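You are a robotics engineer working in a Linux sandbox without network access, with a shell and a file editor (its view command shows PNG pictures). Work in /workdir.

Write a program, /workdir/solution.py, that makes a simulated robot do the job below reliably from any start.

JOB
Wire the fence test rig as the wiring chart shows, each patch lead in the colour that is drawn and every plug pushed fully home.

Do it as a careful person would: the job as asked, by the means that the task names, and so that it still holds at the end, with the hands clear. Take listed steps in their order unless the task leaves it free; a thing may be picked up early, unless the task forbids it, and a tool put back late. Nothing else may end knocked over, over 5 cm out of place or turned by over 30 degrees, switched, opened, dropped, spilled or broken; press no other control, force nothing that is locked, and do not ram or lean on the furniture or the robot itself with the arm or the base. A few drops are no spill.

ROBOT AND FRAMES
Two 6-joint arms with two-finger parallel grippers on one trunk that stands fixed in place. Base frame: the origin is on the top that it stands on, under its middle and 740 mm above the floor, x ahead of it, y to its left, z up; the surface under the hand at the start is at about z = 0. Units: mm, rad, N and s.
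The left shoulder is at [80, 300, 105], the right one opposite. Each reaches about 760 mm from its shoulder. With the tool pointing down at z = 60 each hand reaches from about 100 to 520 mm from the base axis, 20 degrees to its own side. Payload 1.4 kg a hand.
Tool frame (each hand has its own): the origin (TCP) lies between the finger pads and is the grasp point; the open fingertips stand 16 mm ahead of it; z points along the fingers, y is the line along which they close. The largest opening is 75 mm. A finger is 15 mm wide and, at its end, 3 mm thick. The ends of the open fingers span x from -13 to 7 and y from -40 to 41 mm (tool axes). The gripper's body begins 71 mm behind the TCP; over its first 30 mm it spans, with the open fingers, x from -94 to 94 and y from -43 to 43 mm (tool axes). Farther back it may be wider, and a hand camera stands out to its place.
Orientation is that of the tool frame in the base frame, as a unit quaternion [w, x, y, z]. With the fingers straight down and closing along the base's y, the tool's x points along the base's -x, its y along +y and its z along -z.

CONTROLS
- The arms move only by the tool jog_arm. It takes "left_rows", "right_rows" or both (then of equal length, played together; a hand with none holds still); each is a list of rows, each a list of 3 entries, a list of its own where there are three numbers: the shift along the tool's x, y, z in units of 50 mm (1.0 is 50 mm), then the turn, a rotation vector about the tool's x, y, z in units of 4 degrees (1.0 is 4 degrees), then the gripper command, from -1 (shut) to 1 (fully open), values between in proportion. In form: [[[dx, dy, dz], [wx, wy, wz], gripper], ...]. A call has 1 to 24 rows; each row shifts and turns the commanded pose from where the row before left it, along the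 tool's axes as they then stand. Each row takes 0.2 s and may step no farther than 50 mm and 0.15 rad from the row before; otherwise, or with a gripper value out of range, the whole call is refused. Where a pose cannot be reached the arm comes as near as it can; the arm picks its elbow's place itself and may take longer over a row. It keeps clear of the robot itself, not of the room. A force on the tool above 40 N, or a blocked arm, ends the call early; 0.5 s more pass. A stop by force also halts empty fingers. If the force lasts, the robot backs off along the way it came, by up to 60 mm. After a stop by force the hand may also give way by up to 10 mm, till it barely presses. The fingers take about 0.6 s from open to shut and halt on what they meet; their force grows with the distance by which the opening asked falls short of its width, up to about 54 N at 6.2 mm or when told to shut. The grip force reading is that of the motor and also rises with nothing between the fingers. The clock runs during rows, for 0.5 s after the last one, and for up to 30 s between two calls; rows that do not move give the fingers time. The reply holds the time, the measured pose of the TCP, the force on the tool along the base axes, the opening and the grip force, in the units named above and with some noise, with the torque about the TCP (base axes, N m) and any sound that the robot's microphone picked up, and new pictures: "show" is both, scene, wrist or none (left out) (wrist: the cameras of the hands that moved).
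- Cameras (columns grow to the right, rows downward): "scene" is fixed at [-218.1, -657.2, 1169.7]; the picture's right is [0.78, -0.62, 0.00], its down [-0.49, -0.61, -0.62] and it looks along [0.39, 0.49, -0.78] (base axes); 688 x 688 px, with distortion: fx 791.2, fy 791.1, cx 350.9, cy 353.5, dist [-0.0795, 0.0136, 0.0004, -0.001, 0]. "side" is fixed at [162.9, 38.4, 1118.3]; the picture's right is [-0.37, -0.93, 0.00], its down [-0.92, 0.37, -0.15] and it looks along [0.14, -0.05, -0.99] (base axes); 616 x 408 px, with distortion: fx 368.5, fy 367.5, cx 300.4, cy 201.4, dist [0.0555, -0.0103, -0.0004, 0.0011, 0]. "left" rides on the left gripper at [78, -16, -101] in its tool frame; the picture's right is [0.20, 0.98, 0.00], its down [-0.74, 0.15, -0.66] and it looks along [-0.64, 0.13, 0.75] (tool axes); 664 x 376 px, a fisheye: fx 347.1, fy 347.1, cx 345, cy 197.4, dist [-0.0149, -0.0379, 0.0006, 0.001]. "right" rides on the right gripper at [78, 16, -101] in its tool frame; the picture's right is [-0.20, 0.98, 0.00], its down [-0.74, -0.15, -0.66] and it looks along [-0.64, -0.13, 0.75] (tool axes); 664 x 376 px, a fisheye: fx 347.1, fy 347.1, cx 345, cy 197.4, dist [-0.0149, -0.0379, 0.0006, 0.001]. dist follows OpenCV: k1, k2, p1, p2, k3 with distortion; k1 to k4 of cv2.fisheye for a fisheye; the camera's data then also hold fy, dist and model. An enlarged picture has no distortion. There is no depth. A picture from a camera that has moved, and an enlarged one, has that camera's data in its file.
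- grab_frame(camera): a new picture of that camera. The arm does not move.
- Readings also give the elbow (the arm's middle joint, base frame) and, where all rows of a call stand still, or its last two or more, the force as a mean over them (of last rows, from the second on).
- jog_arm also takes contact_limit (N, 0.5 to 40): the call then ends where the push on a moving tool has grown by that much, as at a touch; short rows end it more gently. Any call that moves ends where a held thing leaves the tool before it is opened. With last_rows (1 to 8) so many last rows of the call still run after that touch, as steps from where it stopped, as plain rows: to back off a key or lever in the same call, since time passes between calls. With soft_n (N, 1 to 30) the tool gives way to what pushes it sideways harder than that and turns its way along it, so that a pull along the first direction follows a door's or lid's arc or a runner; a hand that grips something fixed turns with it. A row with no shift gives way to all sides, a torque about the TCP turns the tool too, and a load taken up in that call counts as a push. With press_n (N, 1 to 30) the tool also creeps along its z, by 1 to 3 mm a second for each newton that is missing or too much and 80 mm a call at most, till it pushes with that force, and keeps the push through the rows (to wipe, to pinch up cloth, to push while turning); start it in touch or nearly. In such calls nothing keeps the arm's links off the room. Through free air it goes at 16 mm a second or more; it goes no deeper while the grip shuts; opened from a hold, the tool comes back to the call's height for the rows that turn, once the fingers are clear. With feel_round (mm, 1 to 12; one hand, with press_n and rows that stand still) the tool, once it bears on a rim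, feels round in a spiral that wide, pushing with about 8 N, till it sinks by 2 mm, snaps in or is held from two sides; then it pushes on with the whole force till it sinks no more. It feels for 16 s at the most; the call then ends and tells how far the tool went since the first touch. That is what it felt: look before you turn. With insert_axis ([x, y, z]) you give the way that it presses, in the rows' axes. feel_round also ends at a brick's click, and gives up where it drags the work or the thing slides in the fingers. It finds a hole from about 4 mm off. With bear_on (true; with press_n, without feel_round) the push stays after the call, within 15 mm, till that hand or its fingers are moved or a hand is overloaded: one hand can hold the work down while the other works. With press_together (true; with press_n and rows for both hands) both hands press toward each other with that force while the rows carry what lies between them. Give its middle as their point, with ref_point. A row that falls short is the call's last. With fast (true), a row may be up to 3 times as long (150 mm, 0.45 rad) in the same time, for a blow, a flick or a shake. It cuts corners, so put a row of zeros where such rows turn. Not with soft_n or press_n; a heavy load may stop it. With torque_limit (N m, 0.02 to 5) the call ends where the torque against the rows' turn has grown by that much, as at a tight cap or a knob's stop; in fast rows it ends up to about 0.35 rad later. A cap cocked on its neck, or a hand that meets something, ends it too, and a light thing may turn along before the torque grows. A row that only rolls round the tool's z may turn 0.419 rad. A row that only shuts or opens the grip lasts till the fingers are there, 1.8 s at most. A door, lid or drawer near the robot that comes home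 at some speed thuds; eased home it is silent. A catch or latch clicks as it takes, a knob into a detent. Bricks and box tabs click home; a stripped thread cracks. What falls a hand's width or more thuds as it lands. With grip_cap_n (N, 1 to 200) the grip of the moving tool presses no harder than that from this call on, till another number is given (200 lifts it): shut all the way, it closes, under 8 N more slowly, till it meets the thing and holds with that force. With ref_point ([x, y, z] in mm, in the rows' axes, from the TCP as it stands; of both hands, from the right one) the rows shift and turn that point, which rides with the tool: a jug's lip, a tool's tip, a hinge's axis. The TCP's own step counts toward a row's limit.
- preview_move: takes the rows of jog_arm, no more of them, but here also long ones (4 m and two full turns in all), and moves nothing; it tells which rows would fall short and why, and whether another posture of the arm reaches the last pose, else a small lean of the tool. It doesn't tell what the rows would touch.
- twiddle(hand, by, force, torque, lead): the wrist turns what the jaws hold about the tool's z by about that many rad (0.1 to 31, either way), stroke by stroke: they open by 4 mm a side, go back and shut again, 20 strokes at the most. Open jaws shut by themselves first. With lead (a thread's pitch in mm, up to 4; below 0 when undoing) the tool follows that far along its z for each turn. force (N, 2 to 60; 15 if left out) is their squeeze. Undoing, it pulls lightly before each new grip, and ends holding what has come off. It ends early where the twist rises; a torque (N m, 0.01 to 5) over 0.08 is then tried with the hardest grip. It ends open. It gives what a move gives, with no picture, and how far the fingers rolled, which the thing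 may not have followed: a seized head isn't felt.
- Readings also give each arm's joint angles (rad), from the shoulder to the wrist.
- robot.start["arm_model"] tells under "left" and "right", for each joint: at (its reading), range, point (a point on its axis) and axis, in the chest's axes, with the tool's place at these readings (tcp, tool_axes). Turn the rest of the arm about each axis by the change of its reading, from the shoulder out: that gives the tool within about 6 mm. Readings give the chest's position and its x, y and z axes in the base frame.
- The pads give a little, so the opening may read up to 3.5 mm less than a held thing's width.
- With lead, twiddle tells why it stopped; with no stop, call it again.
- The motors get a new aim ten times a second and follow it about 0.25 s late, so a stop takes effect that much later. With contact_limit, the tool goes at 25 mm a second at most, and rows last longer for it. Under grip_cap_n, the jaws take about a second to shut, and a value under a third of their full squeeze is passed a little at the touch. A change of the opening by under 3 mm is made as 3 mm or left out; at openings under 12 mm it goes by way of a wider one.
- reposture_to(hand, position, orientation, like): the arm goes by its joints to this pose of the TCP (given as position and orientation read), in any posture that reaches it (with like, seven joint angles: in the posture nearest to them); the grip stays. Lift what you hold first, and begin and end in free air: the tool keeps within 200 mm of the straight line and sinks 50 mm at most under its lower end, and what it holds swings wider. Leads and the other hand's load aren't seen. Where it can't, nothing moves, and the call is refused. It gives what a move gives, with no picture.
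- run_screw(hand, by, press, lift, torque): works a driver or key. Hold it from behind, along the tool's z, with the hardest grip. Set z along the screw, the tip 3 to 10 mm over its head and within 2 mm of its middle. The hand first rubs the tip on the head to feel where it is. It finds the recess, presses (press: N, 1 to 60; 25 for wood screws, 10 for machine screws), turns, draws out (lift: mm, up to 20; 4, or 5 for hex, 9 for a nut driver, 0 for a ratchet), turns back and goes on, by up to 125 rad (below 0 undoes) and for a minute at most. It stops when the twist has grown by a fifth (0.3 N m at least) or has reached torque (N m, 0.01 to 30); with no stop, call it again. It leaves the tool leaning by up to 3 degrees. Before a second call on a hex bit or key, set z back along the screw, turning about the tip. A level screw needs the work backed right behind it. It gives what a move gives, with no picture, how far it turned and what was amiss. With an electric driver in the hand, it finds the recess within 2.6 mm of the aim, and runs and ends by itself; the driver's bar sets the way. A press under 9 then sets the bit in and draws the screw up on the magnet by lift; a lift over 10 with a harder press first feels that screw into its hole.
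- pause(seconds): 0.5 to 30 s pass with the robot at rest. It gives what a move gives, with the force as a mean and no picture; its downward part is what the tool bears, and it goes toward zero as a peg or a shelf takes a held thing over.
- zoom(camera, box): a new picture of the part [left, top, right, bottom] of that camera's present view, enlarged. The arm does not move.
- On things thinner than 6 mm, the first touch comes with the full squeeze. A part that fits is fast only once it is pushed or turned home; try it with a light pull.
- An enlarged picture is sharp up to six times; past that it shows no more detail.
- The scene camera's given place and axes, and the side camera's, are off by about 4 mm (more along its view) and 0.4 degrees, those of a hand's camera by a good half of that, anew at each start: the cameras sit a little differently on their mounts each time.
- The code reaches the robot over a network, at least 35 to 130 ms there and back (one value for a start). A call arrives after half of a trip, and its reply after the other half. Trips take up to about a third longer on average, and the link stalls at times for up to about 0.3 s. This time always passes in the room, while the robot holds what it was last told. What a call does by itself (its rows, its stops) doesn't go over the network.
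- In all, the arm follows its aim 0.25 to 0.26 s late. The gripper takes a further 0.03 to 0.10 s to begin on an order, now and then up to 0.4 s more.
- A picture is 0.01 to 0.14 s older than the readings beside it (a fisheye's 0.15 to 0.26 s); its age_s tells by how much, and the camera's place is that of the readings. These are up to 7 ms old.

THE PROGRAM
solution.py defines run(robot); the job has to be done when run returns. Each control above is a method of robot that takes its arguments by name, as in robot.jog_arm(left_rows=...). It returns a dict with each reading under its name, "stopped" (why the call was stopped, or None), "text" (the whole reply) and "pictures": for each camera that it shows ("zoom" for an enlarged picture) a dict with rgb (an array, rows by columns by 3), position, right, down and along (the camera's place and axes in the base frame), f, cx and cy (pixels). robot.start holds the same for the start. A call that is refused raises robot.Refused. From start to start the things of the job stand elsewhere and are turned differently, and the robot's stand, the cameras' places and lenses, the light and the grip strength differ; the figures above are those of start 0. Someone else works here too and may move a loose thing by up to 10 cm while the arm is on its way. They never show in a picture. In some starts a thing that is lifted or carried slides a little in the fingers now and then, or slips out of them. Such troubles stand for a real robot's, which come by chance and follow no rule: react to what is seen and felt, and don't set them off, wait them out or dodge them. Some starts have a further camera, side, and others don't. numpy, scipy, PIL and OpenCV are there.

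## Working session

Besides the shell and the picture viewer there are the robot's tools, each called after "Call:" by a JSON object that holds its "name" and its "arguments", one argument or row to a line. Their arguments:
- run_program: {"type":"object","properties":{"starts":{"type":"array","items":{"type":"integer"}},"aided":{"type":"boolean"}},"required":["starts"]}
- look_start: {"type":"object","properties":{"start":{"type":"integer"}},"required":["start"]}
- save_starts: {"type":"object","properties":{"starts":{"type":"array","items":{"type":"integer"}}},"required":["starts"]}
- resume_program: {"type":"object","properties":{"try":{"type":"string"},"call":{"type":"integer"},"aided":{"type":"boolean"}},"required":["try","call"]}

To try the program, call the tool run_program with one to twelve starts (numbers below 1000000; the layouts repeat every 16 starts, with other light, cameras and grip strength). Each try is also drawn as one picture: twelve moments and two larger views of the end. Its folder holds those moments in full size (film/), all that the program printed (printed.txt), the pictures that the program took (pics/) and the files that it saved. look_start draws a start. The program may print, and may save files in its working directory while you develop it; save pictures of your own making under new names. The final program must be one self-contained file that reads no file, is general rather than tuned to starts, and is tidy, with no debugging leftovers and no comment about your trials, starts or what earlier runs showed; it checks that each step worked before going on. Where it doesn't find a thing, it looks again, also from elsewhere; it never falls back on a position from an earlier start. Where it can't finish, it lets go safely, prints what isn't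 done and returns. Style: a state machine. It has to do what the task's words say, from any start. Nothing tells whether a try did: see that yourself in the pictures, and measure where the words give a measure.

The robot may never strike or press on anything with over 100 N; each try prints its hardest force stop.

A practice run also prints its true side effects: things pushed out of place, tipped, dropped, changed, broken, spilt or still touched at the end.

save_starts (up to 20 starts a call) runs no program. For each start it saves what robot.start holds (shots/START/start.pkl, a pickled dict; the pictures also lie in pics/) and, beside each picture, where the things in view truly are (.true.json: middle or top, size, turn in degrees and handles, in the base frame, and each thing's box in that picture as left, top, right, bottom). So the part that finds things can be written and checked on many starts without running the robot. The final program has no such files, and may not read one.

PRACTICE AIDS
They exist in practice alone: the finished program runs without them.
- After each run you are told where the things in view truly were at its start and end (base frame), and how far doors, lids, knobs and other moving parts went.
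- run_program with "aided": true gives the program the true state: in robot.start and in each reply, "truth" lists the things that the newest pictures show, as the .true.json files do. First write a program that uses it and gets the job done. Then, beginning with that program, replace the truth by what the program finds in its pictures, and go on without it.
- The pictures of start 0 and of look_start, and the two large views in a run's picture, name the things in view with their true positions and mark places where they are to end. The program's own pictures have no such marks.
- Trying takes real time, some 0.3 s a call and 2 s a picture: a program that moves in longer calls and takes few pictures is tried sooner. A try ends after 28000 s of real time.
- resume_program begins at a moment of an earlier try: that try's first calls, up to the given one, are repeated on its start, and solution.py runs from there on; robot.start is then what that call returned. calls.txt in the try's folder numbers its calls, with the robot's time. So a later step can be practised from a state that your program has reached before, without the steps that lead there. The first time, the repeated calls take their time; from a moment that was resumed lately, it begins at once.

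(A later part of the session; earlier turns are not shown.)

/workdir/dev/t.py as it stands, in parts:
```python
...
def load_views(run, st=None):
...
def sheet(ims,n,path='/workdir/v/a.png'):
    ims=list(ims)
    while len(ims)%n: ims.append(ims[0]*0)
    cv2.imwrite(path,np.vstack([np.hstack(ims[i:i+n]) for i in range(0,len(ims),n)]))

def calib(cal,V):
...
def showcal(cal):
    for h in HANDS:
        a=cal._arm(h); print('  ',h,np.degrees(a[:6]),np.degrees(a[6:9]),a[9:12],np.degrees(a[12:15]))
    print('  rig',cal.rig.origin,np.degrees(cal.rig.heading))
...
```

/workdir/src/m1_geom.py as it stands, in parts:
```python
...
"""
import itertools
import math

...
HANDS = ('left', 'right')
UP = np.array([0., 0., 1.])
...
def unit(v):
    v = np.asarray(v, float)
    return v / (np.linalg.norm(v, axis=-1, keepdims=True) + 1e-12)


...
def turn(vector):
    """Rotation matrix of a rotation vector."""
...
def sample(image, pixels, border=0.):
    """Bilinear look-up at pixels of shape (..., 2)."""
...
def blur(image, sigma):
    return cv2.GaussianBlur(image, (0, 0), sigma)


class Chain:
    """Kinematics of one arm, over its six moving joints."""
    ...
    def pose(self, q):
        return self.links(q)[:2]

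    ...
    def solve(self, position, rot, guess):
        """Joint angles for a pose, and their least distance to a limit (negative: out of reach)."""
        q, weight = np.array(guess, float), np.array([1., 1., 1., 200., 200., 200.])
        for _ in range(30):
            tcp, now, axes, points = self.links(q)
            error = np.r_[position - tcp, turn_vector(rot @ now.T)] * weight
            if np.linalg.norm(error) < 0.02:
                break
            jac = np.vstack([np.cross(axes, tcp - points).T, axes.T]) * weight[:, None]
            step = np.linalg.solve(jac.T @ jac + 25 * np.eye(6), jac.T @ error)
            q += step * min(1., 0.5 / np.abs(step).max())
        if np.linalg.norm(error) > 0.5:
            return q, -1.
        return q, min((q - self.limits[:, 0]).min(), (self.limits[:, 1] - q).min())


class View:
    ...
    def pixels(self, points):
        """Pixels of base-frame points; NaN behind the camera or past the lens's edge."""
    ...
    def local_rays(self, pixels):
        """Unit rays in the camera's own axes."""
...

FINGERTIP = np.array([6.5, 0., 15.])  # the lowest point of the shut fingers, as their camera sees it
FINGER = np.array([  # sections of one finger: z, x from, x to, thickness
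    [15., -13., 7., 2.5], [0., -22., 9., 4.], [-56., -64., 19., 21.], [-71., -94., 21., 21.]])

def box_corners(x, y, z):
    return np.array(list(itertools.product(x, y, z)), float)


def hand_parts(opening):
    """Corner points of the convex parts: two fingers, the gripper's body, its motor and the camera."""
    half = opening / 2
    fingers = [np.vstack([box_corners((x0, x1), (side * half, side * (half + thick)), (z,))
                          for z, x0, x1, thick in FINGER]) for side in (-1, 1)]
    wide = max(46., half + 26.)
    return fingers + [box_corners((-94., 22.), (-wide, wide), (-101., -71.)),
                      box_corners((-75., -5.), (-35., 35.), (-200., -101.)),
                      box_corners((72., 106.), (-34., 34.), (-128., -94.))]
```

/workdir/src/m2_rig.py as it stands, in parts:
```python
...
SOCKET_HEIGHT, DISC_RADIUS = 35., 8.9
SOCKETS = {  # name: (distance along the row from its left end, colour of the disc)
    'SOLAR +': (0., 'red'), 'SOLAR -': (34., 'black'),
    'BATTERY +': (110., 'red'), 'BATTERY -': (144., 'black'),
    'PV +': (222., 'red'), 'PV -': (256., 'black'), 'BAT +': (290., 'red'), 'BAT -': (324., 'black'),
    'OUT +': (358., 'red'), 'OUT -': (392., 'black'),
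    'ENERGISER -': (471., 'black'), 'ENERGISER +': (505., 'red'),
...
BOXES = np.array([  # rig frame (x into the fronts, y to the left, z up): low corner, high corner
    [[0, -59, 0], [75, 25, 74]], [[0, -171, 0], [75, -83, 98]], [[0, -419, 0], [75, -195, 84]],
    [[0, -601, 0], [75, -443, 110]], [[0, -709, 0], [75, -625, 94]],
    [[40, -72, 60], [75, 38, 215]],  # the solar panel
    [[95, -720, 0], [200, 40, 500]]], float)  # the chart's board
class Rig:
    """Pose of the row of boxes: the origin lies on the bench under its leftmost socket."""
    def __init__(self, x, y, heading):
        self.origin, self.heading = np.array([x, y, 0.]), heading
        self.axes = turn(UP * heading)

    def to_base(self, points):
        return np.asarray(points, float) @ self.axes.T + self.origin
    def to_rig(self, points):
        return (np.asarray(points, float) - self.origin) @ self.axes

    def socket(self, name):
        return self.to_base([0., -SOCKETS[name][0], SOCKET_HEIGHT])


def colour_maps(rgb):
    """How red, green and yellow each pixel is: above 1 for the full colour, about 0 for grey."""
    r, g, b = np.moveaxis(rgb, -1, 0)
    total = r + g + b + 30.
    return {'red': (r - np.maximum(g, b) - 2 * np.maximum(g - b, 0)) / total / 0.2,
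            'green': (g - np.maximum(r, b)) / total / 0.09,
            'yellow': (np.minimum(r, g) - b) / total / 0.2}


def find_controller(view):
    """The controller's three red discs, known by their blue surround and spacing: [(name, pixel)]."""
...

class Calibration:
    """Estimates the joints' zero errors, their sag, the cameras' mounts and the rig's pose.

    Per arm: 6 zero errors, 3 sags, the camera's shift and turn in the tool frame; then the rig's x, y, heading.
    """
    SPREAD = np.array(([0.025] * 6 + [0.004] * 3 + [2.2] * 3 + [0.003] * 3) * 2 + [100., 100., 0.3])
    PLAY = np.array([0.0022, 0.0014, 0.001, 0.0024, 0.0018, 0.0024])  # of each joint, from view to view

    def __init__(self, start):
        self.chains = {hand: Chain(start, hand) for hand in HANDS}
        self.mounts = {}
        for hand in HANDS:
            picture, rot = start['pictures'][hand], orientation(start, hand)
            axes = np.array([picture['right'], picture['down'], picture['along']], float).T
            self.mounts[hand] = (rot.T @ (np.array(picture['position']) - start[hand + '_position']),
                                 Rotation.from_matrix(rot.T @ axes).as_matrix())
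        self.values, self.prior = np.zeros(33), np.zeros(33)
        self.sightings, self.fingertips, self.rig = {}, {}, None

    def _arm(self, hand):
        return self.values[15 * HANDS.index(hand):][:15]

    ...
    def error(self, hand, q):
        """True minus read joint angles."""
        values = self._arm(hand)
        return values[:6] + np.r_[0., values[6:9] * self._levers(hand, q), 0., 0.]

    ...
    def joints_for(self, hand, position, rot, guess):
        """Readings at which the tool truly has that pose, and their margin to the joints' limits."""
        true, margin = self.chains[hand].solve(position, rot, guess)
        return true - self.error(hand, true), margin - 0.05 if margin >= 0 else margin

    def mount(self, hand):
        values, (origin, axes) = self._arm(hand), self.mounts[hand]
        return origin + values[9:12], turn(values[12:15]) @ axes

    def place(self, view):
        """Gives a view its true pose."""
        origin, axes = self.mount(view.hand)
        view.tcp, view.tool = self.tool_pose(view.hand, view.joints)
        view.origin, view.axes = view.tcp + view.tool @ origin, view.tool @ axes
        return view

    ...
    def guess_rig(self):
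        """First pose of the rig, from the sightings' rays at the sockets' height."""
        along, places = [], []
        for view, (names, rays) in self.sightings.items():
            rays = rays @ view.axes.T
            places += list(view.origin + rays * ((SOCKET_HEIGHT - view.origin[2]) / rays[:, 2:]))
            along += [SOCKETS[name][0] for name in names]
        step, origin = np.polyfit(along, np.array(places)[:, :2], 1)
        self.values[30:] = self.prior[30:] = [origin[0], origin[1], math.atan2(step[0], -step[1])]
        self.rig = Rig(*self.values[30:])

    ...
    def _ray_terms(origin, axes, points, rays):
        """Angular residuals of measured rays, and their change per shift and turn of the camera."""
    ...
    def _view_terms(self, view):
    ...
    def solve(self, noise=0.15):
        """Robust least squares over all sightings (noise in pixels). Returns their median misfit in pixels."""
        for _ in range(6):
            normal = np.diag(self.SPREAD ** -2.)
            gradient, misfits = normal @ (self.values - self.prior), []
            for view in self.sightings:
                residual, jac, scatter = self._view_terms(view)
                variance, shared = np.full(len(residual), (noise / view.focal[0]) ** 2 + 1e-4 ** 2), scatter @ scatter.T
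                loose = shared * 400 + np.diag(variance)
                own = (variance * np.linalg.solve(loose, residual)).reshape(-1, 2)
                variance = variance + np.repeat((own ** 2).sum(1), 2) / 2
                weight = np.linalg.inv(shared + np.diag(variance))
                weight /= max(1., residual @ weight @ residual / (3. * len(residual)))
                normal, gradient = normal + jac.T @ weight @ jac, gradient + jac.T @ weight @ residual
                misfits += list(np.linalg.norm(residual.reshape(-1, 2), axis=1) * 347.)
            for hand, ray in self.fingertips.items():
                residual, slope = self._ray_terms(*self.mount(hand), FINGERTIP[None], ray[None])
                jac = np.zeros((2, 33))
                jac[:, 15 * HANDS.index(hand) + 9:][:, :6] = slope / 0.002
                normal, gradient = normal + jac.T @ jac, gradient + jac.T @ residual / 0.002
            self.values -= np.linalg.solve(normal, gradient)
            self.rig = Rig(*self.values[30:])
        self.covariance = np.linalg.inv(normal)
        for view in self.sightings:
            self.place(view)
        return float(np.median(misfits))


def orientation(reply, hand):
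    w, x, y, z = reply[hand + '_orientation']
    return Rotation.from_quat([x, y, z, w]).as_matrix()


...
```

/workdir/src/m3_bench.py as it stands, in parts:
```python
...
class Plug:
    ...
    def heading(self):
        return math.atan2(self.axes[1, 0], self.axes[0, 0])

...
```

```bash
cd /workdir; python - <<'E'
import re
p='src/m1_geom.py'; s=open(p).read()
s=s.replace("import itertools\n","import dataclasses\nimport enum\nimport itertools\n")
s=s.replace("FINGERTIP = np.array([6.5, 0., 15.])","FINGERTIP = np.array([6.5, 0., 15.3])")
i=s.index("def hand_parts(opening):")
s=s[:i]+'''def hand_cloud(opening):
    """Points all over the hand: its fingers (first), the gripper's body, its motor and the camera."""
    def block(*spans):
        return box_corners(*[np.linspace(low, high, math.ceil((high - low) / 16) + 1) for low, high in spans])

    half, fingers = opening / 2, []
    for z in np.linspace(15., -71., 12):
        front, back, thick = [np.interp(-z, -FINGER[:, 0], FINGER[:, k]) for k in (1, 2, 3)]
        fingers.append(box_corners(np.linspace(front, back, 4), (-half - thick, half + thick), (z,)))
    wide = max(44., half + 22.)
    return np.vstack(fingers + [block((-94., 22.), (-wide, wide), (-101., -71.)),
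                                block((-72., -8.), (-32., 32.), (-190., -101.)),
                                block((74., 101.), (-31., 31.), (-123., -96.))])
'''
open(p,'w').write(s)

p='src/m2_rig.py'; s=open(p).read()
s=s.replace("([0.025] * 6 + [0.004] * 3 + [2.2] * 3 + [0.003] * 3) * 2 + [100., 100., 0.3])","([0.035] * 6 + [0.004] * 3 + [2.2] * 3 + [0.003] * 3) * 2 + [100., 100., 0.05])")
s=s.replace('''        self.axes = turn(UP * heading)

    def to_base''','''        self.axes = turn(UP * heading)

    def to_base''')
s=s.replace('''    def socket(self, name):
        return self.to_base([0., -SOCKETS[name][0], SOCKET_HEIGHT])
''','''    def socket(self, name):
        return self.to_base([0., -SOCKETS[name][0], SOCKET_HEIGHT])

    def along(self, point):
        """How far to the right of the leftmost socket a point lies."""
        return -self.to_rig(point)[..., 1]


def obstacles(filled):
    """The boxes and the plugs in those sockets, as low and high corners in the rig's frame."""
    plugs = [[[-38., -SOCKETS[name][0] - 7.5, SOCKET_HEIGHT - 7.5], [0., -SOCKETS[name][0] + 7.5, SOCKET_HEIGHT + 7.5]]
             for name in filled]
    return np.concatenate([BOXES, np.reshape(plugs, (-1, 2, 3))])
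''')
s=s.replace('''class Calibration:''','''def find_fingertip(views):
    """The ray, in the camera's axes, to the tip of the shut fingers: a dark wedge in all these views."""
    step = 0.2
    y, z = np.meshgrid(np.arange(-16, 16, step), np.arange(-24, 12, step))
    plane = FINGERTIP + np.stack([0 * y, y, z], -1)
    patches = [np.log(sample(view.rgb.mean(-1), view.pixels(view.tcp + plane @ view.tool.T)) + 20.) for view in views]
    patch = blur(np.median([patch - np.median(patch) for patch in patches], 0).astype(np.float32), 2.)
    outline = [(side * (1.9 + 0.19 * back), -back, side, 0.19) for back in range(1, 12) for side in (-1, 1)]
    outline = np.array(outline + [(across, 0., 0., 1.) for across in np.linspace(-0.8, 0.8, 11)])
    shifts = box_corners(np.arange(-8, 8, step), np.arange(-10, 10, step))[:, None]
    outside, inside = [sample(patch, (shifts + outline[:, :2] + way * outline[:, 2:] + [16, 24]) / step)
                       for way in (0.6, -0.6)]
    contrast = np.tanh((outside - inside) / 0.3).mean(1)
    if contrast.max() < 0.15:
        return None
    view = views[0]
    return unit(view.tcp + view.tool @ (FINGERTIP + np.r_[0., shifts[contrast.argmax(), 0]]) - view.origin) @ view.axes


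class Calibration:''')
s=s.replace("self.values[30:] = self.prior[30:] = [origin[0], origin[1], math.atan2(step[0], -step[1])]",
 "self.values[30:] = [origin[0], origin[1], math.atan2(step[0], -step[1])]\n        self.prior[30:32] = origin")
s=s.replace("        return true - self.error(hand, true), margin - 0.05 if margin >= 0 else margin\n",
 "        read = true - self.error(hand, true)\n        return read, min(margin, self.chains[hand].margin(read))\n")
open(p,'w').write(s)

p='src/m1_geom.py'; s=open(p).read()
s=s.replace('''        if np.linalg.norm(error) > 0.5:
            return q, -1.
        return q, min((q - self.limits[:, 0]).min(), (self.limits[:, 1] - q).min())
''','''        return q, self.margin(q) if np.linalg.norm(error) < 0.5 else -1.

    def margin(self, q):
        return min((q - self.limits[:, 0]).min(), (self.limits[:, 1] - q).min())
''')
s=s.replace('''def box_corners(x, y, z):
    return np.array(list(itertools.product(x, y, z)), float)''','''def box_corners(*sides):
    return np.array(list(itertools.product(*sides)), float)''')
open(p,'w').write(s)
E
cat > dev/f3.py <<'E'
exec(open('/workdir/dev/t.py').read())
ims=[]
for s in (3,7,11,13):
    st,cal,V=load_views('runs/007_start%d'%s)
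    for h in HANDS:
        vs=[v for v in V if v.hand==h and v.opening<3]; t0=time.time(); r=find_fingertip(vs); v=vs[0]
        o,a=cal.mount(h); d=a@r; p=o+d*(6.5-o[0])/d[0]; print(s,h,p,time.time()-t0); cal.fingertips[h]=r
        y,z=np.meshgrid(np.arange(-15,15,0.1),np.arange(30,0,-0.1))
        P=v.tcp+np.stack([np.full(y.shape,6.5),y,z],-1)@v.tool.T
        im=np.clip(sample(v.rgb,v.pixels(P)),0,255).astype(np.uint8)[...,::-1].copy(); cv2.drawMarker(im,(int(150+10*p[1]),int(300-10*p[2])),(0,255,0),cv2.MARKER_CROSS,14,1); ims.append(im)
    print(calib(cal,V)); showcal(cal)
sheet(ims,4)
E
python dev/f3.py
```

```text
3 left [ 6.5 -1.4 12.9] 0.1163477897644043
3 right [ 6.5  1.6 15.7] 0.0996401309967041
0.9697212800804411
   left [-1.02  0.04 -0.45 -0.59 -0.52  1.14] [0.2  0.05 0.09] [ 6.34 -0.21 -6.96] [-0.06 -0.2   0.07]
   right [ 0.7  -0.02 -0.54 -2.71 -0.72 -4.27] [0.36 0.04 0.17] [ 1.94 -0.77 -3.76] [ 0.18 -0.03 -0.06]
  rig [475.64 366.66   0.  ] 0.7976114333716321
7 left [ 6.5  2.  18.7] 0.10839343070983887
7 right [ 6.5  0.  18.7] 0.10874342918395996
1.2562136564991975
   left [ 0.45  0.23 -0.22  2.47  0.61 -2.14] [0.16 0.06 0.19] [ 1.05 -2.01 -4.32] [ 0.09 -0.18  0.09]
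   right [ 0.8   0.97 -0.7   2.97  0.76 -1.75] [ 0.06 -0.03  0.14] [-0.89  0.23 -2.06] [ 0.13 -0.01 -0.11]
  rig [412.87 412.71   0.  ] -0.08647748169707255
11 left [ 6.5 -0.2 14.5] 0.07386112213134766
11 right [ 6.5 -0.4 16.1] 0.0717306137084961
0.9723350700751817
   left [-1.45  0.82  0.14  7.13  1.67 -0.22] [0.09 0.01 0.25] [-1.07 -0.19  1.83] [-0.22  0.21  0.08]
   right [ 3.41  0.03 -0.37  0.23  0.71 -0.34] [0.3  0.01 0.21] [ 2.7   1.31 -4.84] [ 0.06 -0.2  -0.14]
  rig [444.93 233.15   0.  ] 3.049253618857779
13 left [ 6.5 -1.2 13.9] 0.10030269622802734
13 right [ 6.5  2.  17.9] 0.09572243690490723
0.8497550001013887
   left [ 0.19  0.17 -0.29  0.9  -1.28  0.66] [0.29 0.02 0.12] [ 5.44  0.15 -6.24] [-0.09 -0.28 -0.1 ]
   right [-1.67  0.48 -0.37  3.08 -1.93  0.63] [0.31 0.   0.26] [ 0.55 -2.29 -3.29] [-0.15 -0.24  0.1 ]
  rig [419.57 206.7    0.  ] -0.9923750131989173
```

View /workdir/v/a.png

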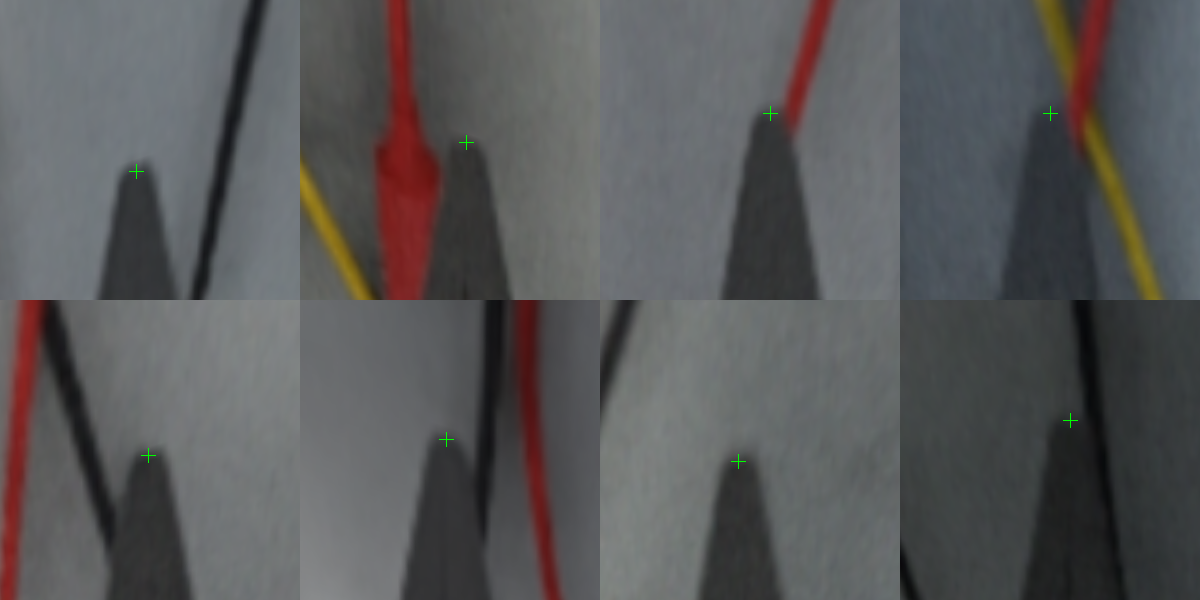

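```bash
cd /workdir; cat > dev/f3.py <<'E'
exec(open('/workdir/dev/t.py').read())
ims=[]
for s in (3,7,11,13):
    st,cal,V=load_views('runs/007_start%d'%s)
    for h in HANDS:
      for side in (-1,1):
        vs=[v for v in V if v.hand==h and v.tag.startswith('cal')]
        y,z=np.meshgrid(np.arange(-15,15,0.1)+side*37.5,np.arange(30,0,-0.1))
        im=np.median([sample(v.rgb,v.pixels(v.tcp+np.stack([np.full(y.shape,6.5),y,z],-1)@v.tool.T)) for v in vs],0)
        im=np.clip(im*1.5,0,255).astype(np.uint8)[...,::-1].copy(); cv2.drawMarker(im,(150,147),(0,255,0),cv2.MARKER_CROSS,14,1); ims.append(im)
sheet(ims,4)
E
python dev/f3.py
```

```text
(no output)
```

View /workdir/v/a.png

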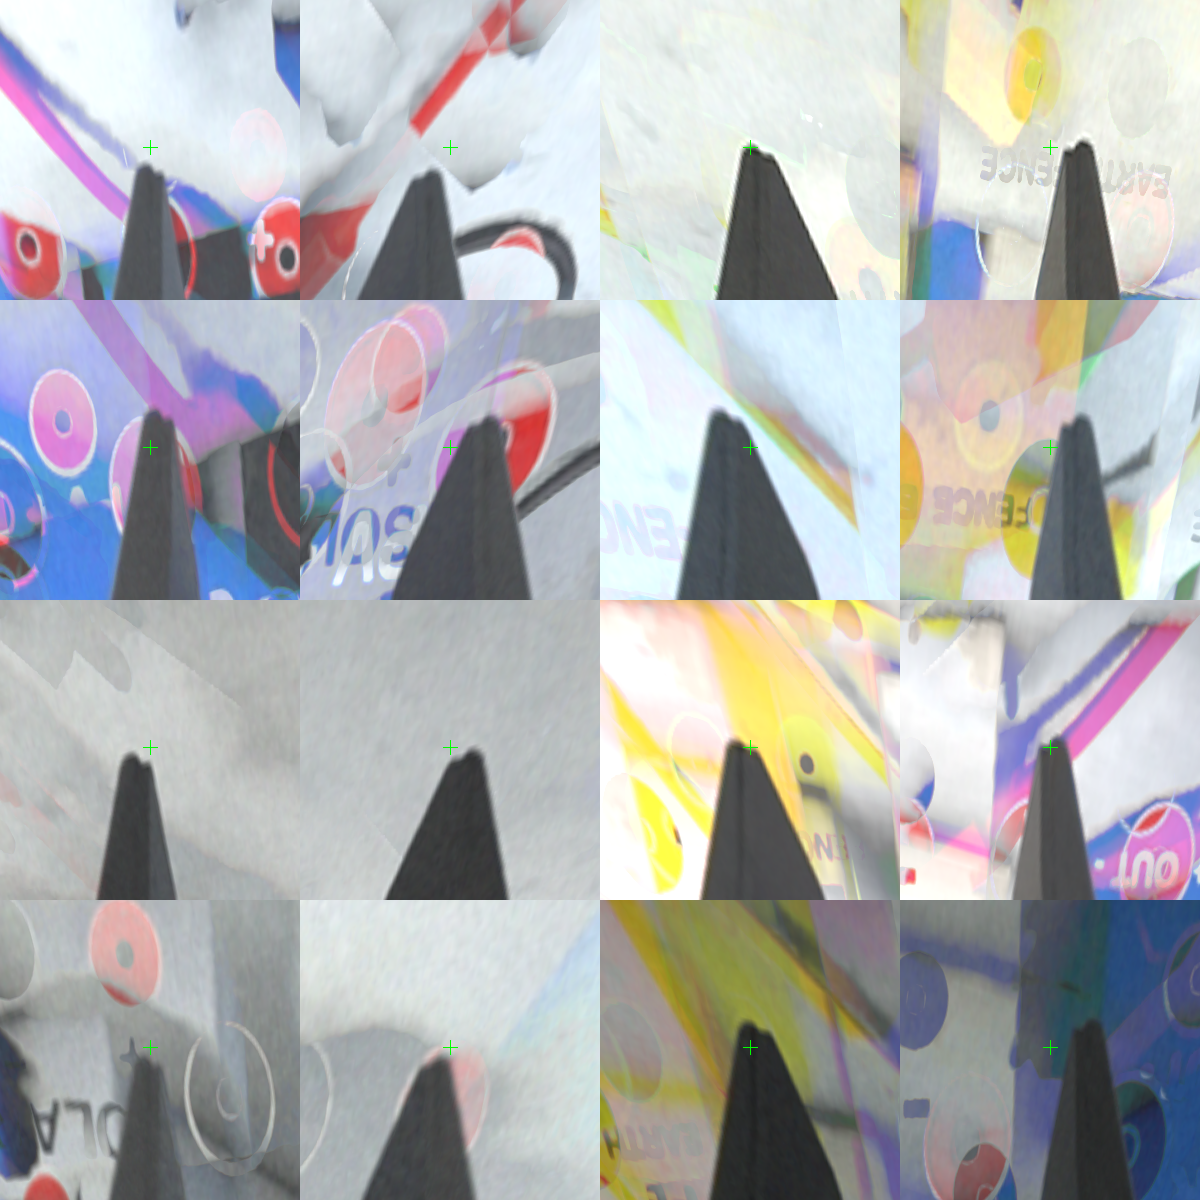

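```bash
cd /workdir; python - <<'E'
p='src/m2_rig.py'; s=open(p).read()
i=s.index("def find_fingertip(views):"); j=s.index("class Calibration:")
s=s[:i]+'''def find_fingertip(views, side):
    """An open finger's outer corner, dark in all these views: its tool-frame place and camera ray; or None."""
    step, corner = 0.2, FINGERTIP + [0., side * (views[0].opening / 2 + 1.9), 0.]
    out, ahead = np.meshgrid(np.arange(-16, 16, step), np.arange(-26, 12, step))
    plane = corner + np.stack([0 * out, side * out, ahead], -1)
    patches = [np.log(sample(view.rgb.max(-1), view.pixels(view.tcp + plane @ view.tool.T)) + 20.) for view in views]
    patch = blur(np.percentile(patches, 65, axis=0).astype(np.float32), 1.2)
    outline = np.array([(0.19 * back, -back, 1., 0.19) for back in np.linspace(1., 13., 16)]
                       + [(across, -0.2, 0., 1.) for across in np.linspace(-1.7, -0.6, 8)])
    shifts = box_corners(np.arange(-9, 9, step), np.arange(-10, 10, step))[:, None]
    outside, inside = [sample(patch, (shifts + outline[:, :2] + way * outline[:, 2:] + [16, 26]) / step)
                       for way in (0.4, -0.4)]
    contrast = np.tanh((outside - inside) / 0.6).mean(1)
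    if contrast.max() < 0.15:
        return None
    view, shift = views[0], shifts[contrast.argmax(), 0]
    return corner, unit(view.tcp + view.tool @ (corner + [0., side * shift[0], shift[1]]) - view.origin) @ view.axes


'''+s[j:]
s=s.replace('''            for hand, ray in self.fingertips.items():
                residual, slope = self._ray_terms(*self.mount(hand), FINGERTIP[None], ray[None])
''','''            for hand, corner, ray in self.fingertips:
                residual, slope = self._ray_terms(*self.mount(hand), corner[None], ray[None])
''').replace("self.sightings, self.fingertips, self.rig = {}, {}, None","self.sightings, self.fingertips, self.rig = {}, [], None")
open(p,'w').write(s)
E
cat > dev/f3.py <<'E'
exec(open('/workdir/dev/t.py').read())
for s in (3,7,11,13):
    st,cal,V=load_views('runs/007_start%d'%s)
    for h in HANDS:
      for side in (-1,1):
        vs=[v for v in V if v.hand==h and v.tag.startswith('cal')]; c,r=find_fingertip(vs,side)
        o,a=cal.mount(h); d=a@r; p=o+d*(6.5-o[0])/d[0]; print(s,h,side,p-c); cal.fingertips.append((h,c,r))
    print(calib(cal,V)); showcal(cal)
    for h,c,r in cal.fingertips: o,a=cal.mount(h); d=a@r; print((o+d*(6.5-o[0])/d[0]-c)[1:],end='')
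    print()
E
python dev/f3.py
```

```text
3 left -1 [ 0.   0.6 -1.8]
3 left 1 [ 0.  -3.  -2.4]
3 right -1 [0.  1.2 0. ]
3 right 1 [0.  2.2 0.6]
1.0220659188170542
   left [-1.06  0.13 -0.77 -0.43 -0.48  1.08] [0.1  0.11 0.21] [ 5.18 -0.   -4.7 ] [-0.03 -0.33  0.01]
   right [ 0.83  0.09 -0.96 -2.49 -0.67 -4.26] [0.27 0.09 0.36] [ 0.73 -1.2  -0.77] [ 0.15 -0.21 -0.  ]
  rig [478.07 367.23   0.  ] 0.8306632508496302
[-0.74  0.2 ][ 0.36 -0.49][-0.53 -0.67][0.81 0.14]
7 left -1 [0.  1.4 3.6]
7 left 1 [0.  2.8 3. ]
7 right -1 [ 0.  -2.   3.6]
7 right 1 [0.  2.  3.2]
1.4438169308357802
   left [ 0.45  0.34 -0.6   2.67  0.64 -2.16] [0.06 0.12 0.28] [ 0.3  -1.8  -2.45] [ 0.11 -0.28  0.04]
   right [ 0.95  1.02 -1.2   3.28  0.79 -1.65] [-0.02  0.05  0.34] [-2.25 -0.39  0.58] [ 0.11 -0.08 -0.12]
  rig [414.64 412.93   0.  ] -0.06575332581796729
[-0.61  0.31][ 0.45 -0.22][-0.47 -0.16][ 0.71 -0.11]
11 left -1 [ 0.  -0.8 -0.8]
11 left 1 [ 0.   1.2 -0.4]
11 right -1 [ 0.  -0.2  0.6]
11 right 1 [ 0.  -0.4  0.8]
1.1644237563557496
   left [-1.57  0.8  -0.    7.22  1.65 -0.24] [0.08 0.04 0.34] [-1.77 -0.33  2.92] [-0.24  0.15  0.07]
   right [ 3.56  0.11 -0.67  0.35  0.73 -0.34] [0.22 0.04 0.36] [ 1.95  0.78 -2.58] [ 0.05 -0.35 -0.12]
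  rig [446.12 233.76   0.  ] 3.155514567315885
[-0.27  0.1 ][0.04 0.  ][-0.22 -0.7 ][ 0.84 -0.16]
13 left -1 [ 0.   0.6 -1. ]
13 left 1 [ 0.  -2.2 -1. ]
13 right -1 [0.  1.  2.4]
13 right 1 [0.  3.  2.8]
1.0416730741864222
   left [ 0.17  0.1  -0.46  0.92 -1.3   0.57] [0.24 0.08 0.26] [ 4.28  0.05 -4.25] [-0.06 -0.37 -0.08]
   right [-1.7   0.62 -0.8   3.31 -1.9   0.64] [0.17 0.06 0.39] [-0.2  -2.57 -1.13] [-0.18 -0.35  0.07]
  rig [421.72 206.32   0.  ] -1.0150298969196494
[-0.26 -0.11][ 0.72 -0.03][-0.65 -0.39][ 0.36 -0.41]
```

```bash
cd /workdir; cat > dev/f4.py <<'E'
exec(open('/workdir/dev/t.py').read())
from scipy.optimize import least_squares
import copy
data=[]
for s in (3,7,11,13):
    st,cal,V=load_views('runs/007_start%d'%s)
    for h in HANDS:
      for side in (-1,1):
        cal.fingertips.append((h,*find_fingertip([v for v in V if v.hand==h and v.tag.startswith('cal')],side)))
    calib(cal,V)
    for v in V: v.rgb=v.rgb[:1,:1]
    data.append((s,st['truth'],cal))
st,cal,V=load_views('runs/003_start0',pickle.load(open('runs/014_start0/log.pkl','rb'))[0][1]); calib(cal,V)
for v in V: v.rgb=v.rgb[:1,:1]
data.append((0,[],cal))
pickle.dump(data,open('dev/caldata.pkl','wb'))
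E
python dev/f4.py
cat > dev/f5.py <<'E'
exec(open('/workdir/dev/t.py').read())
from scipy.optimize import least_squares
data=pickle.load(open('dev/caldata.pkl','rb'))
S0=dict(SOCKETS)
def study(s,cal,free):
    # extra: 0 rig scale, 1 socket height, 2.. per arm: focal, l1, l2, l3, tool len, base xyz, base tilt xy
    sp=np.array([0.02,3]+[0.02,3,3,3,3,3,3,3,0.01,0.01]*2); mask=np.zeros(22,bool)
    for k in free:
        mask[k]=True
        if k>=2: mask[k+10]=True
    base={h:(cal.chains[h].points.copy(),cal.chains[h].tcp.copy(),cal.chains[h].axes.copy(),cal.chains[h].tool.copy()) for h in HANDS}
    W={}
    for v in cal.sightings:
        r,j,sc=cal._view_terms(v); W[v]=np.linalg.cholesky(np.linalg.inv(sc@sc.T+np.eye(len(r))*((0.2/v.focal[0])**2+1.5e-4**2))).T
    def res(x):
        cal.values=x[:33]*cal.SPREAD+cal.prior; e=np.zeros(22); e[mask]=x[33:]; e=e*sp; rig=Rig(*cal.values[30:]); out=[x]
        for i,h in enumerate(HANDS):
            a=e[2+10*i:12+10*i]; P,T,A,R=[b.copy() for b in base[h]]
            for k,j in ((1,2),(2,3),(3,4)):
                d=unit(P[j]-P[j-1])*a[k]; P[j:]+=d; T+=d
            T+=R[:,2]*a[4]; Q=turn([a[8],a[9],0]); o=P[0].copy()
            c=cal.chains[h]; c.points=(P-o)@Q.T+o+a[5:8]; c.tcp=Q@(T-o)+o+a[5:8]; c.axes=A@Q.T; c.tool=Q@R
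        def fix(rays,h): return unit(rays*[1+e[2+10*HANDS.index(h)],1+e[2+10*HANDS.index(h)],1])
        for v,(names,rays) in cal.sightings.items():
            cal.place(v); pts=rig.to_base([[0,-S0[n][0]*(1+e[0]),35+e[1]] for n in names])
            out.append(W[v]@cal._ray_terms(v.origin,v.axes,pts,fix(rays,v.hand))[0])
        for h,c,r in cal.fingertips: out.append(cal._ray_terms(*cal.mount(h),c[None],fix(r[None],h))[0]/0.001)
        return np.concatenate(out)
    v0=cal.values.copy()
    r=least_squares(res,np.r_[(cal.values-cal.prior)/cal.SPREAD,np.zeros(mask.sum())],loss='soft_l1',f_scale=2,max_nfev=8); res(r.x)
    print(s,free,'cost %.0f/%d'%(2*r.cost,len(r.fun)),'head %.2f'%np.degrees(cal.values[32]),cal.values[30:32],'extra',np.round(r.x[33:]*sp[mask],4).tolist(),'mount',cal.values[9:12],cal.values[24:27])
    cal.values=v0
    for h in HANDS: c=cal.chains[h]; c.points,c.tcp,c.axes,c.tool=base[h]
for free in ([],[0],[2],[3,4],[6],[7,8,9],[10,11]):
    for s,tr,cal in data[:4]: study(s,cal,free)
E
time python dev/f5.py
```

```text
3 [] cost 173/315 head 0.85 [479.41 367.41] extra [] mount [ 4.43  0.16 -3.41] [ 0.02 -1.27  0.78]
7 [] cost 146/297 head -0.06 [415.63 412.85] extra [] mount [-0.28 -1.66 -1.4 ] [-2.9  -0.62  1.78]
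11 [] cost 133/263 head 3.26 [446.54 234.18] extra [] mount [-1.93 -0.23  3.27] [ 1.6   0.58 -1.18]
13 [] cost 144/273 head -1.01 [422.83 206.1 ] extra [] mount [ 3.78  0.07 -3.15] [-0.57 -2.53  0.24]
3 [0] cost 168/316 head 0.86 [477.72 366.25] extra [-0.0032] mount [ 4.3   0.11 -3.41] [-0.13 -1.22  0.83]
7 [0] cost 145/298 head -0.06 [415.99 413.18] extra [0.0008] mount [-0.24 -1.64 -1.42] [-2.86 -0.63  1.76]
11 [0] cost 129/264 head 3.24 [447.96 235.25] extra [0.0031] mount [-1.79 -0.19  3.3 ] [ 1.72  0.52 -1.27]
13 [0] cost 127/274 head -0.93 [419.62 204.76] extra [-0.0059] mount [ 3.33 -0.01 -3.18] [-0.78 -2.37  0.36]
3 [2] cost 159/317 head 0.90 [477.6  367.28] extra [0.0088, 0.0084] mount [ 3.29  0.33 -2.38] [-1.03 -1.35  1.82]
7 [2] cost 136/299 head -0.11 [414.95 412.31] extra [0.0053, 0.0118] mount [-0.95 -1.56 -0.79] [-4.09 -0.8   3.14]
11 [2] cost 128/265 head 3.21 [446.22 233.53] extra [0.0011, 0.0056] mount [-2.08 -0.21  3.37] [ 0.86  0.5  -0.39]
13 [2] cost 130/275 head -0.85 [421.19 207.28] extra [0.0172, 0.0017] mount [ 1.75  0.19 -1.2 ] [-0.79 -2.54  0.44]
3 [3, 4] cost 133/319 head 0.85 [478.58 367.29] extra [3.7479, 0.5322, 4.5538, 1.3803] mount [ 3.92  0.18 -3.44] [-0.59 -1.28  0.86]
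7 [3, 4] cost 128/301 head -0.04 [415.46 412.86] extra [2.4997, 0.5446, 3.3362, 1.0985] mount [-0.54 -1.72 -1.33] [-3.18 -0.52  1.92]
11 [3, 4] cost 109/267 head 3.17 [446.47 233.78] extra [-0.937, -0.5537, 4.2408, 0.6087] mount [-1.8  -0.21  3.28] [ 0.8   0.47 -1.19]
13 [3, 4] cost 128/277 head -1.02 [422.49 206.32] extra [2.1777, 0.3848, 3.5125, 0.5298] mount [ 3.42  0.02 -3.2 ] [-0.96 -2.49  0.2 ]
3 [6] cost 117/317 head 0.86 [476.92 367.2 ] extra [-4.8864, -5.5397] mount [ 3.61  0.27 -3.35] [-0.87 -1.47  1.  ]
7 [6] cost 115/299 head -0.09 [414.51 412.54] extra [-3.2602, -4.7328] mount [-0.76 -1.55 -1.28] [-3.42 -0.79  1.99]
11 [6] cost 95/265 head 3.00 [446.24 231.99] extra [0.2721, -5.7778] mount [-1.92 -0.25  3.26] [ 0.43  0.29 -0.99]
13 [6] cost 91/275 head -1.02 [420.7  206.18] extra [-4.8881, -5.6237] mount [ 2.91  0.1  -3.11] [-1.39 -2.6   0.4 ]
3 [7, 8, 9] cost 135/321 head 0.76 [479.3  366.77] extra [0.4509, 0.1054, 7.2844, -0.4602, -0.1384, 8.0154] mount [ 3.77  0.35 -3.53] [-0.62 -1.57  0.74]
7 [7, 8, 9] cost 114/303 head -0.04 [416.06 412.57] extra [0.0806, -2.264, 3.9763, -0.0512, 2.2952, 5.6677] mount [-0.41 -1.47 -1.29] [-3.03 -0.74  1.89]
11 [7, 8, 9] cost 105/269 head 2.87 [448.36 232.75] extra [1.225, -1.9364, -1.3906, -1.1771, 1.9102, 7.3205] mount [-1.65 -0.26  3.39] [ 0.9   0.19 -1.27]
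13 [7, 8, 9] cost 104/279 head -0.82 [420.75 206.36] extra [-0.4771, 2.3443, 3.8419, 0.4761, -2.3501, 6.7897] mount [ 3.04  0.11 -3.38] [-1.31 -2.57  0.03]
3 [10, 11] cost 123/319 head 0.87 [479.29 367.59] extra [0.0028, -0.0184, -0.0053, -0.019] mount [ 3.78  0.58 -3.53] [-0.54 -1.98  0.75]
7 [10, 11] cost 128/301 head -0.03 [415.82 412.94] extra [0.0015, -0.0116, -0.0009, -0.0171] mount [-0.6  -1.43 -1.41] [-3.23 -0.81  1.81]
11 [10, 11] cost 105/267 head 3.20 [446.96 234.4 ] extra [0.006, 0.0067, -0.0021, -0.0193] mount [-1.66  0.1   3.34] [ 0.71 -0.01 -1.29]
13 [10, 11] cost 118/277 head -1.02 [423.06 205.81] extra [0.0048, -0.0107, 0.0015, -0.0209] mount [ 3.51  0.43 -3.24] [-1.25 -2.54  0.11]
real	2m22.548s
user	2m26.168s
sys	0m0.149s
```

```bash
cd /workdir; python - <<'E'
p='src/m2_rig.py'; s=open(p).read()
i=s.index("class Calibration:"); j=s.index("def orientation(reply, hand):")
s=s[:i]+'''class Calibration:
    """Estimates the errors of the arms' kinematics, the cameras' mounts and the rig's pose.

    Per arm: 6 joint zeros, 3 sags, the camera's shift and turn in the tool frame, the hand's length.
    Last come the rig's x, y and heading.
    """
    ARM = 16
    SPREAD = np.array(([0.035] * 6 + [0.004] * 3 + [2.2] * 3 + [0.003] * 3 + [4.]) * 2 + [100., 100., 0.05])
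    PLAY = np.array([0.0022, 0.0014, 0.001, 0.0024, 0.0018, 0.0024])  # of each joint, from view to view

    def __init__(self, start):
        self.chains = {hand: Chain(start, hand) for hand in HANDS}
        self.mounts = {}
        for hand in HANDS:
            picture, rot = start['pictures'][hand], orientation(start, hand)
            axes = np.array([picture['right'], picture['down'], picture['along']], float).T
            self.mounts[hand] = (rot.T @ (np.array(picture['position']) - start[hand + '_position']),
                                 Rotation.from_matrix(rot.T @ axes).as_matrix())
        self.values, self.prior = np.zeros_like(self.SPREAD), np.zeros_like(self.SPREAD)
        self.sightings, self.fingertips, self.rig = {}, [], None

    def _part(self, hand):
        return slice(self.ARM * HANDS.index(hand), self.ARM * (HANDS.index(hand) + 1))

    def _levers(self, hand, q):
        """Gravity's lever about the three pitch joints, of order 1."""
        tcp, _, axes, points = self.chains[hand].links(q)
        weights = np.array([0.3 * points[2] + 0.5 * points[3] + 0.2 * tcp, 0.7 * points[3] + 0.3 * tcp,
                            0.5 * points[5] + 0.5 * tcp]) - points[1:4]
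        return (weights[:, 0] * axes[1:4, 1] - weights[:, 1] * axes[1:4, 0]) / [250., 250., 100.]

    def error(self, hand, q):
        """True minus read joint angles."""
        values = self.values[self._part(hand)]
        return values[:6] + np.r_[0., values[6:9] * self._levers(hand, q), 0., 0.]

    def links(self, hand, q):
        """True TCP, tool axes, joint axes and points on them, at these readings."""
        tcp, tool, axes, points = self.chains[hand].links(q + self.error(hand, q))
        return tcp + tool[:, 2] * self.values[self._part(hand)][15], tool, axes, points

    def tool_pose(self, hand, q):
        return self.links(hand, q)[:2]

    def joints_for(self, hand, position, rot, guess):
        """Readings at which the tool truly has that pose, and their margin to the joints' limits."""
        true, margin = self.chains[hand].solve(position - rot[:, 2] * self.values[self._part(hand)][15], rot, guess)
        read = true - self.error(hand, true)
        return read, min(margin, self.chains[hand].margin(read))

    def mount(self, hand):
        values, (origin, axes) = self.values[self._part(hand)], self.mounts[hand]
        return origin + values[9:12], turn(values[12:15]) @ axes

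    def place(self, view):
        """Gives a view its true pose."""
        origin, axes = self.mount(view.hand)
        view.tcp, view.tool = self.tool_pose(view.hand, view.joints)
        view.origin, view.axes = view.tcp + view.tool @ origin, view.tool @ axes
        return view

    def note(self, view, sockets):
        if sockets:
            self.sightings[view] = ([name for name, _ in sockets], view.local_rays([pixel for _, pixel in sockets]))

    def guess_rig(self):
        """First pose of the rig, from the sightings' rays at the sockets' height."""
        along, places = [], []
        for view, (names, rays) in self.sightings.items():
            rays = rays @ view.axes.T
            places += list(view.origin + rays * ((SOCKET_HEIGHT - view.origin[2]) / rays[:, 2:]))
            along += [SOCKETS[name][0] for name in names]
        step, origin = np.polyfit(along, np.array(places)[:, :2], 1)
        self.values[-3:] = [origin[0], origin[1], math.atan2(step[0], -step[1])]
        self.prior[-3:-1], self.rig = origin, Rig(*self.values[-3:])

    @staticmethod
    def _ray_terms(origin, axes, points, rays):
        """Angular residuals of measured rays, and their change per shift and turn of the camera."""
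        offsets = points - origin
        distance, rays = np.linalg.norm(offsets, axis=1), rays @ axes.T
        first = unit(np.cross(rays, axes[:, 1]))
        across = np.stack([first, np.cross(rays, first)], 1)
        residual = np.einsum('nij,nj->ni', across, unit(offsets)).ravel()
        slope = np.concatenate([-across / distance[:, None, None], np.cross(across, rays[:, None])], 2)
        return residual, slope.reshape(-1, 6)

    def _view_terms(self, view):
        names, rays = self.sightings[view]
        self.place(view)
        points = np.array([self.rig.socket(name) for name in names])
        residual, slope = self._ray_terms(view.origin, view.axes, points, rays)
        _, _, axes, pivots = self.links(view.hand, view.joints)
        joints = slope @ np.vstack([np.cross(axes, view.origin - pivots).T, axes.T])
        shifts, jac = slope[:, :3] @ view.tool, np.zeros((len(residual), len(self.values)))
        jac[:, self._part(view.hand)] = np.c_[joints, joints[:, 1:4] * self._levers(view.hand, view.joints),
                                              shifts, slope[:, 3:] @ view.tool, shifts[:, 2]]
        swing = np.repeat(np.cross(UP, points - self.rig.origin), 2, 0)
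        jac[:, -3:] = -np.c_[slope[:, :2], (slope[:, :3] * swing).sum(1)]
        return residual, jac, joints * self.PLAY

    def solve(self, noise=0.15):
        """Robust least squares over all sightings (noise in pixels). Returns their median misfit in rad."""
        for _ in range(6):
            normal = np.diag(self.SPREAD ** -2.)
            gradient, misfits = normal @ (self.values - self.prior), []
            for view in self.sightings:
                residual, jac, scatter = self._view_terms(view)
                variance, shared = np.full(len(residual), (noise / view.focal[0]) ** 2 + 1e-4 ** 2), scatter @ scatter.T
                loose = shared * 400 + np.diag(variance)
                own = (variance * np.linalg.solve(loose, residual)).reshape(-1, 2)
                variance = variance + np.repeat((own ** 2).sum(1), 2) / 2
                weight = np.linalg.inv(shared + np.diag(variance))
                weight /= max(1., residual @ weight @ residual / (3. * len(residual)))
                normal, gradient = normal + jac.T @ weight @ jac, gradient + jac.T @ weight @ residual
                misfits += list(np.linalg.norm(residual.reshape(-1, 2), axis=1))
            for hand, corner, ray in self.fingertips:
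                residual, slope = self._ray_terms(*self.mount(hand), corner[None], ray[None])
                jac = np.zeros((2, len(self.values)))
                jac[:, self._part(hand)][:, 9:15] = slope / 0.001
                normal, gradient = normal + jac.T @ jac, gradient + jac.T @ residual / 0.001
            self.values -= np.linalg.solve(normal, gradient)
            self.rig = Rig(*self.values[-3:])
        for view in self.sightings:
            self.place(view)
        return float(np.median(misfits))


'''+s[j:]
open(p,'w').write(s)
p='dev/t.py'; s=open(p).read()
s=s.replace("a=cal._arm(h); print('  ',h,np.degrees(a[:6]),np.degrees(a[6:9]),a[9:12],np.degrees(a[12:15]))","a=cal.values[cal._part(h)]; print('  ',h,np.degrees(a[:6]),np.degrees(a[6:9]),a[9:12],np.degrees(a[12:15]),a[15:])")
open(p,'w').write(s)
E
python dev/f3.py | grep -v '^[0-9]* [lr]'
```

```text
0.0027385589749139953
   left [-0.95  0.36 -0.53 -0.63 -0.46  1.06] [ 0.02  0.15 -0.03] [ 3.68  0.28 -3.36] [ 0.04 -0.09 -0.11] [-4.97]
   right [ 0.94  0.4  -0.75 -2.67 -0.65 -4.28] [0.13 0.14 0.05] [-0.9  -1.48  0.95] [0.06 0.05 0.13] [-5.58]
  rig [476.93 367.27   0.  ] 0.8384807989493864
[-0.13  0.23][ 0.02 -0.12][-0.04 -0.15][0.13 0.24]
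0.0043241342841907155
   left [ 0.53  0.43 -0.38  2.46  0.64 -2.21] [0.03 0.17 0.13] [-0.72 -1.61 -1.27] [ 0.16 -0.18 -0.04] [-3.16]
   right [ 0.93  1.16 -0.71  2.89  0.76 -1.67] [-0.08  0.06  0.1 ] [-3.43 -0.79  1.96] [ 0.05  0.08 -0.13] [-4.79]
  rig [414.57 412.78   0.  ] -0.10439057499282839
[-0.15  0.22][ 0.07 -0.07][-0.06  0.05][0.12 0.02]
0.003519787955218419
   left [-1.29  1.   -0.23  7.41  1.67 -0.11] [0.05 0.04 0.34] [-1.88 -0.18  3.2 ] [-0.22  0.12  0.07] [-0.14]
   right [ 3.48  0.22 -0.25  0.08  0.76 -0.39] [0.17 0.1  0.03] [ 0.42  0.29 -0.99] [-0.04 -0.08 -0.02] [-5.78]
  rig [445.87 232.33   0.  ] 3.038206310740836
[-0.09  0.04][ 0.02 -0.02][ 0.03 -0.09][0.09 0.1 ]
0.0027099078744570074
   left [ 0.22  0.28 -0.02  0.66 -1.31  0.67] [ 0.17  0.08 -0.02] [ 2.92  0.1  -3.09] [-0.05 -0.12 -0.07] [-4.95]
   right [-1.63  0.58 -0.12  2.81 -1.92  0.67] [0.22 0.12 0.05] [-1.45 -2.66  0.38] [-0.19 -0.15  0.09] [-5.85]
  rig [420.24 206.37   0.  ] -0.9858036610118681
[ 0.03 -0.  ][0.11 0.09][-0.1   0.06][-0.02 -0.02]
```

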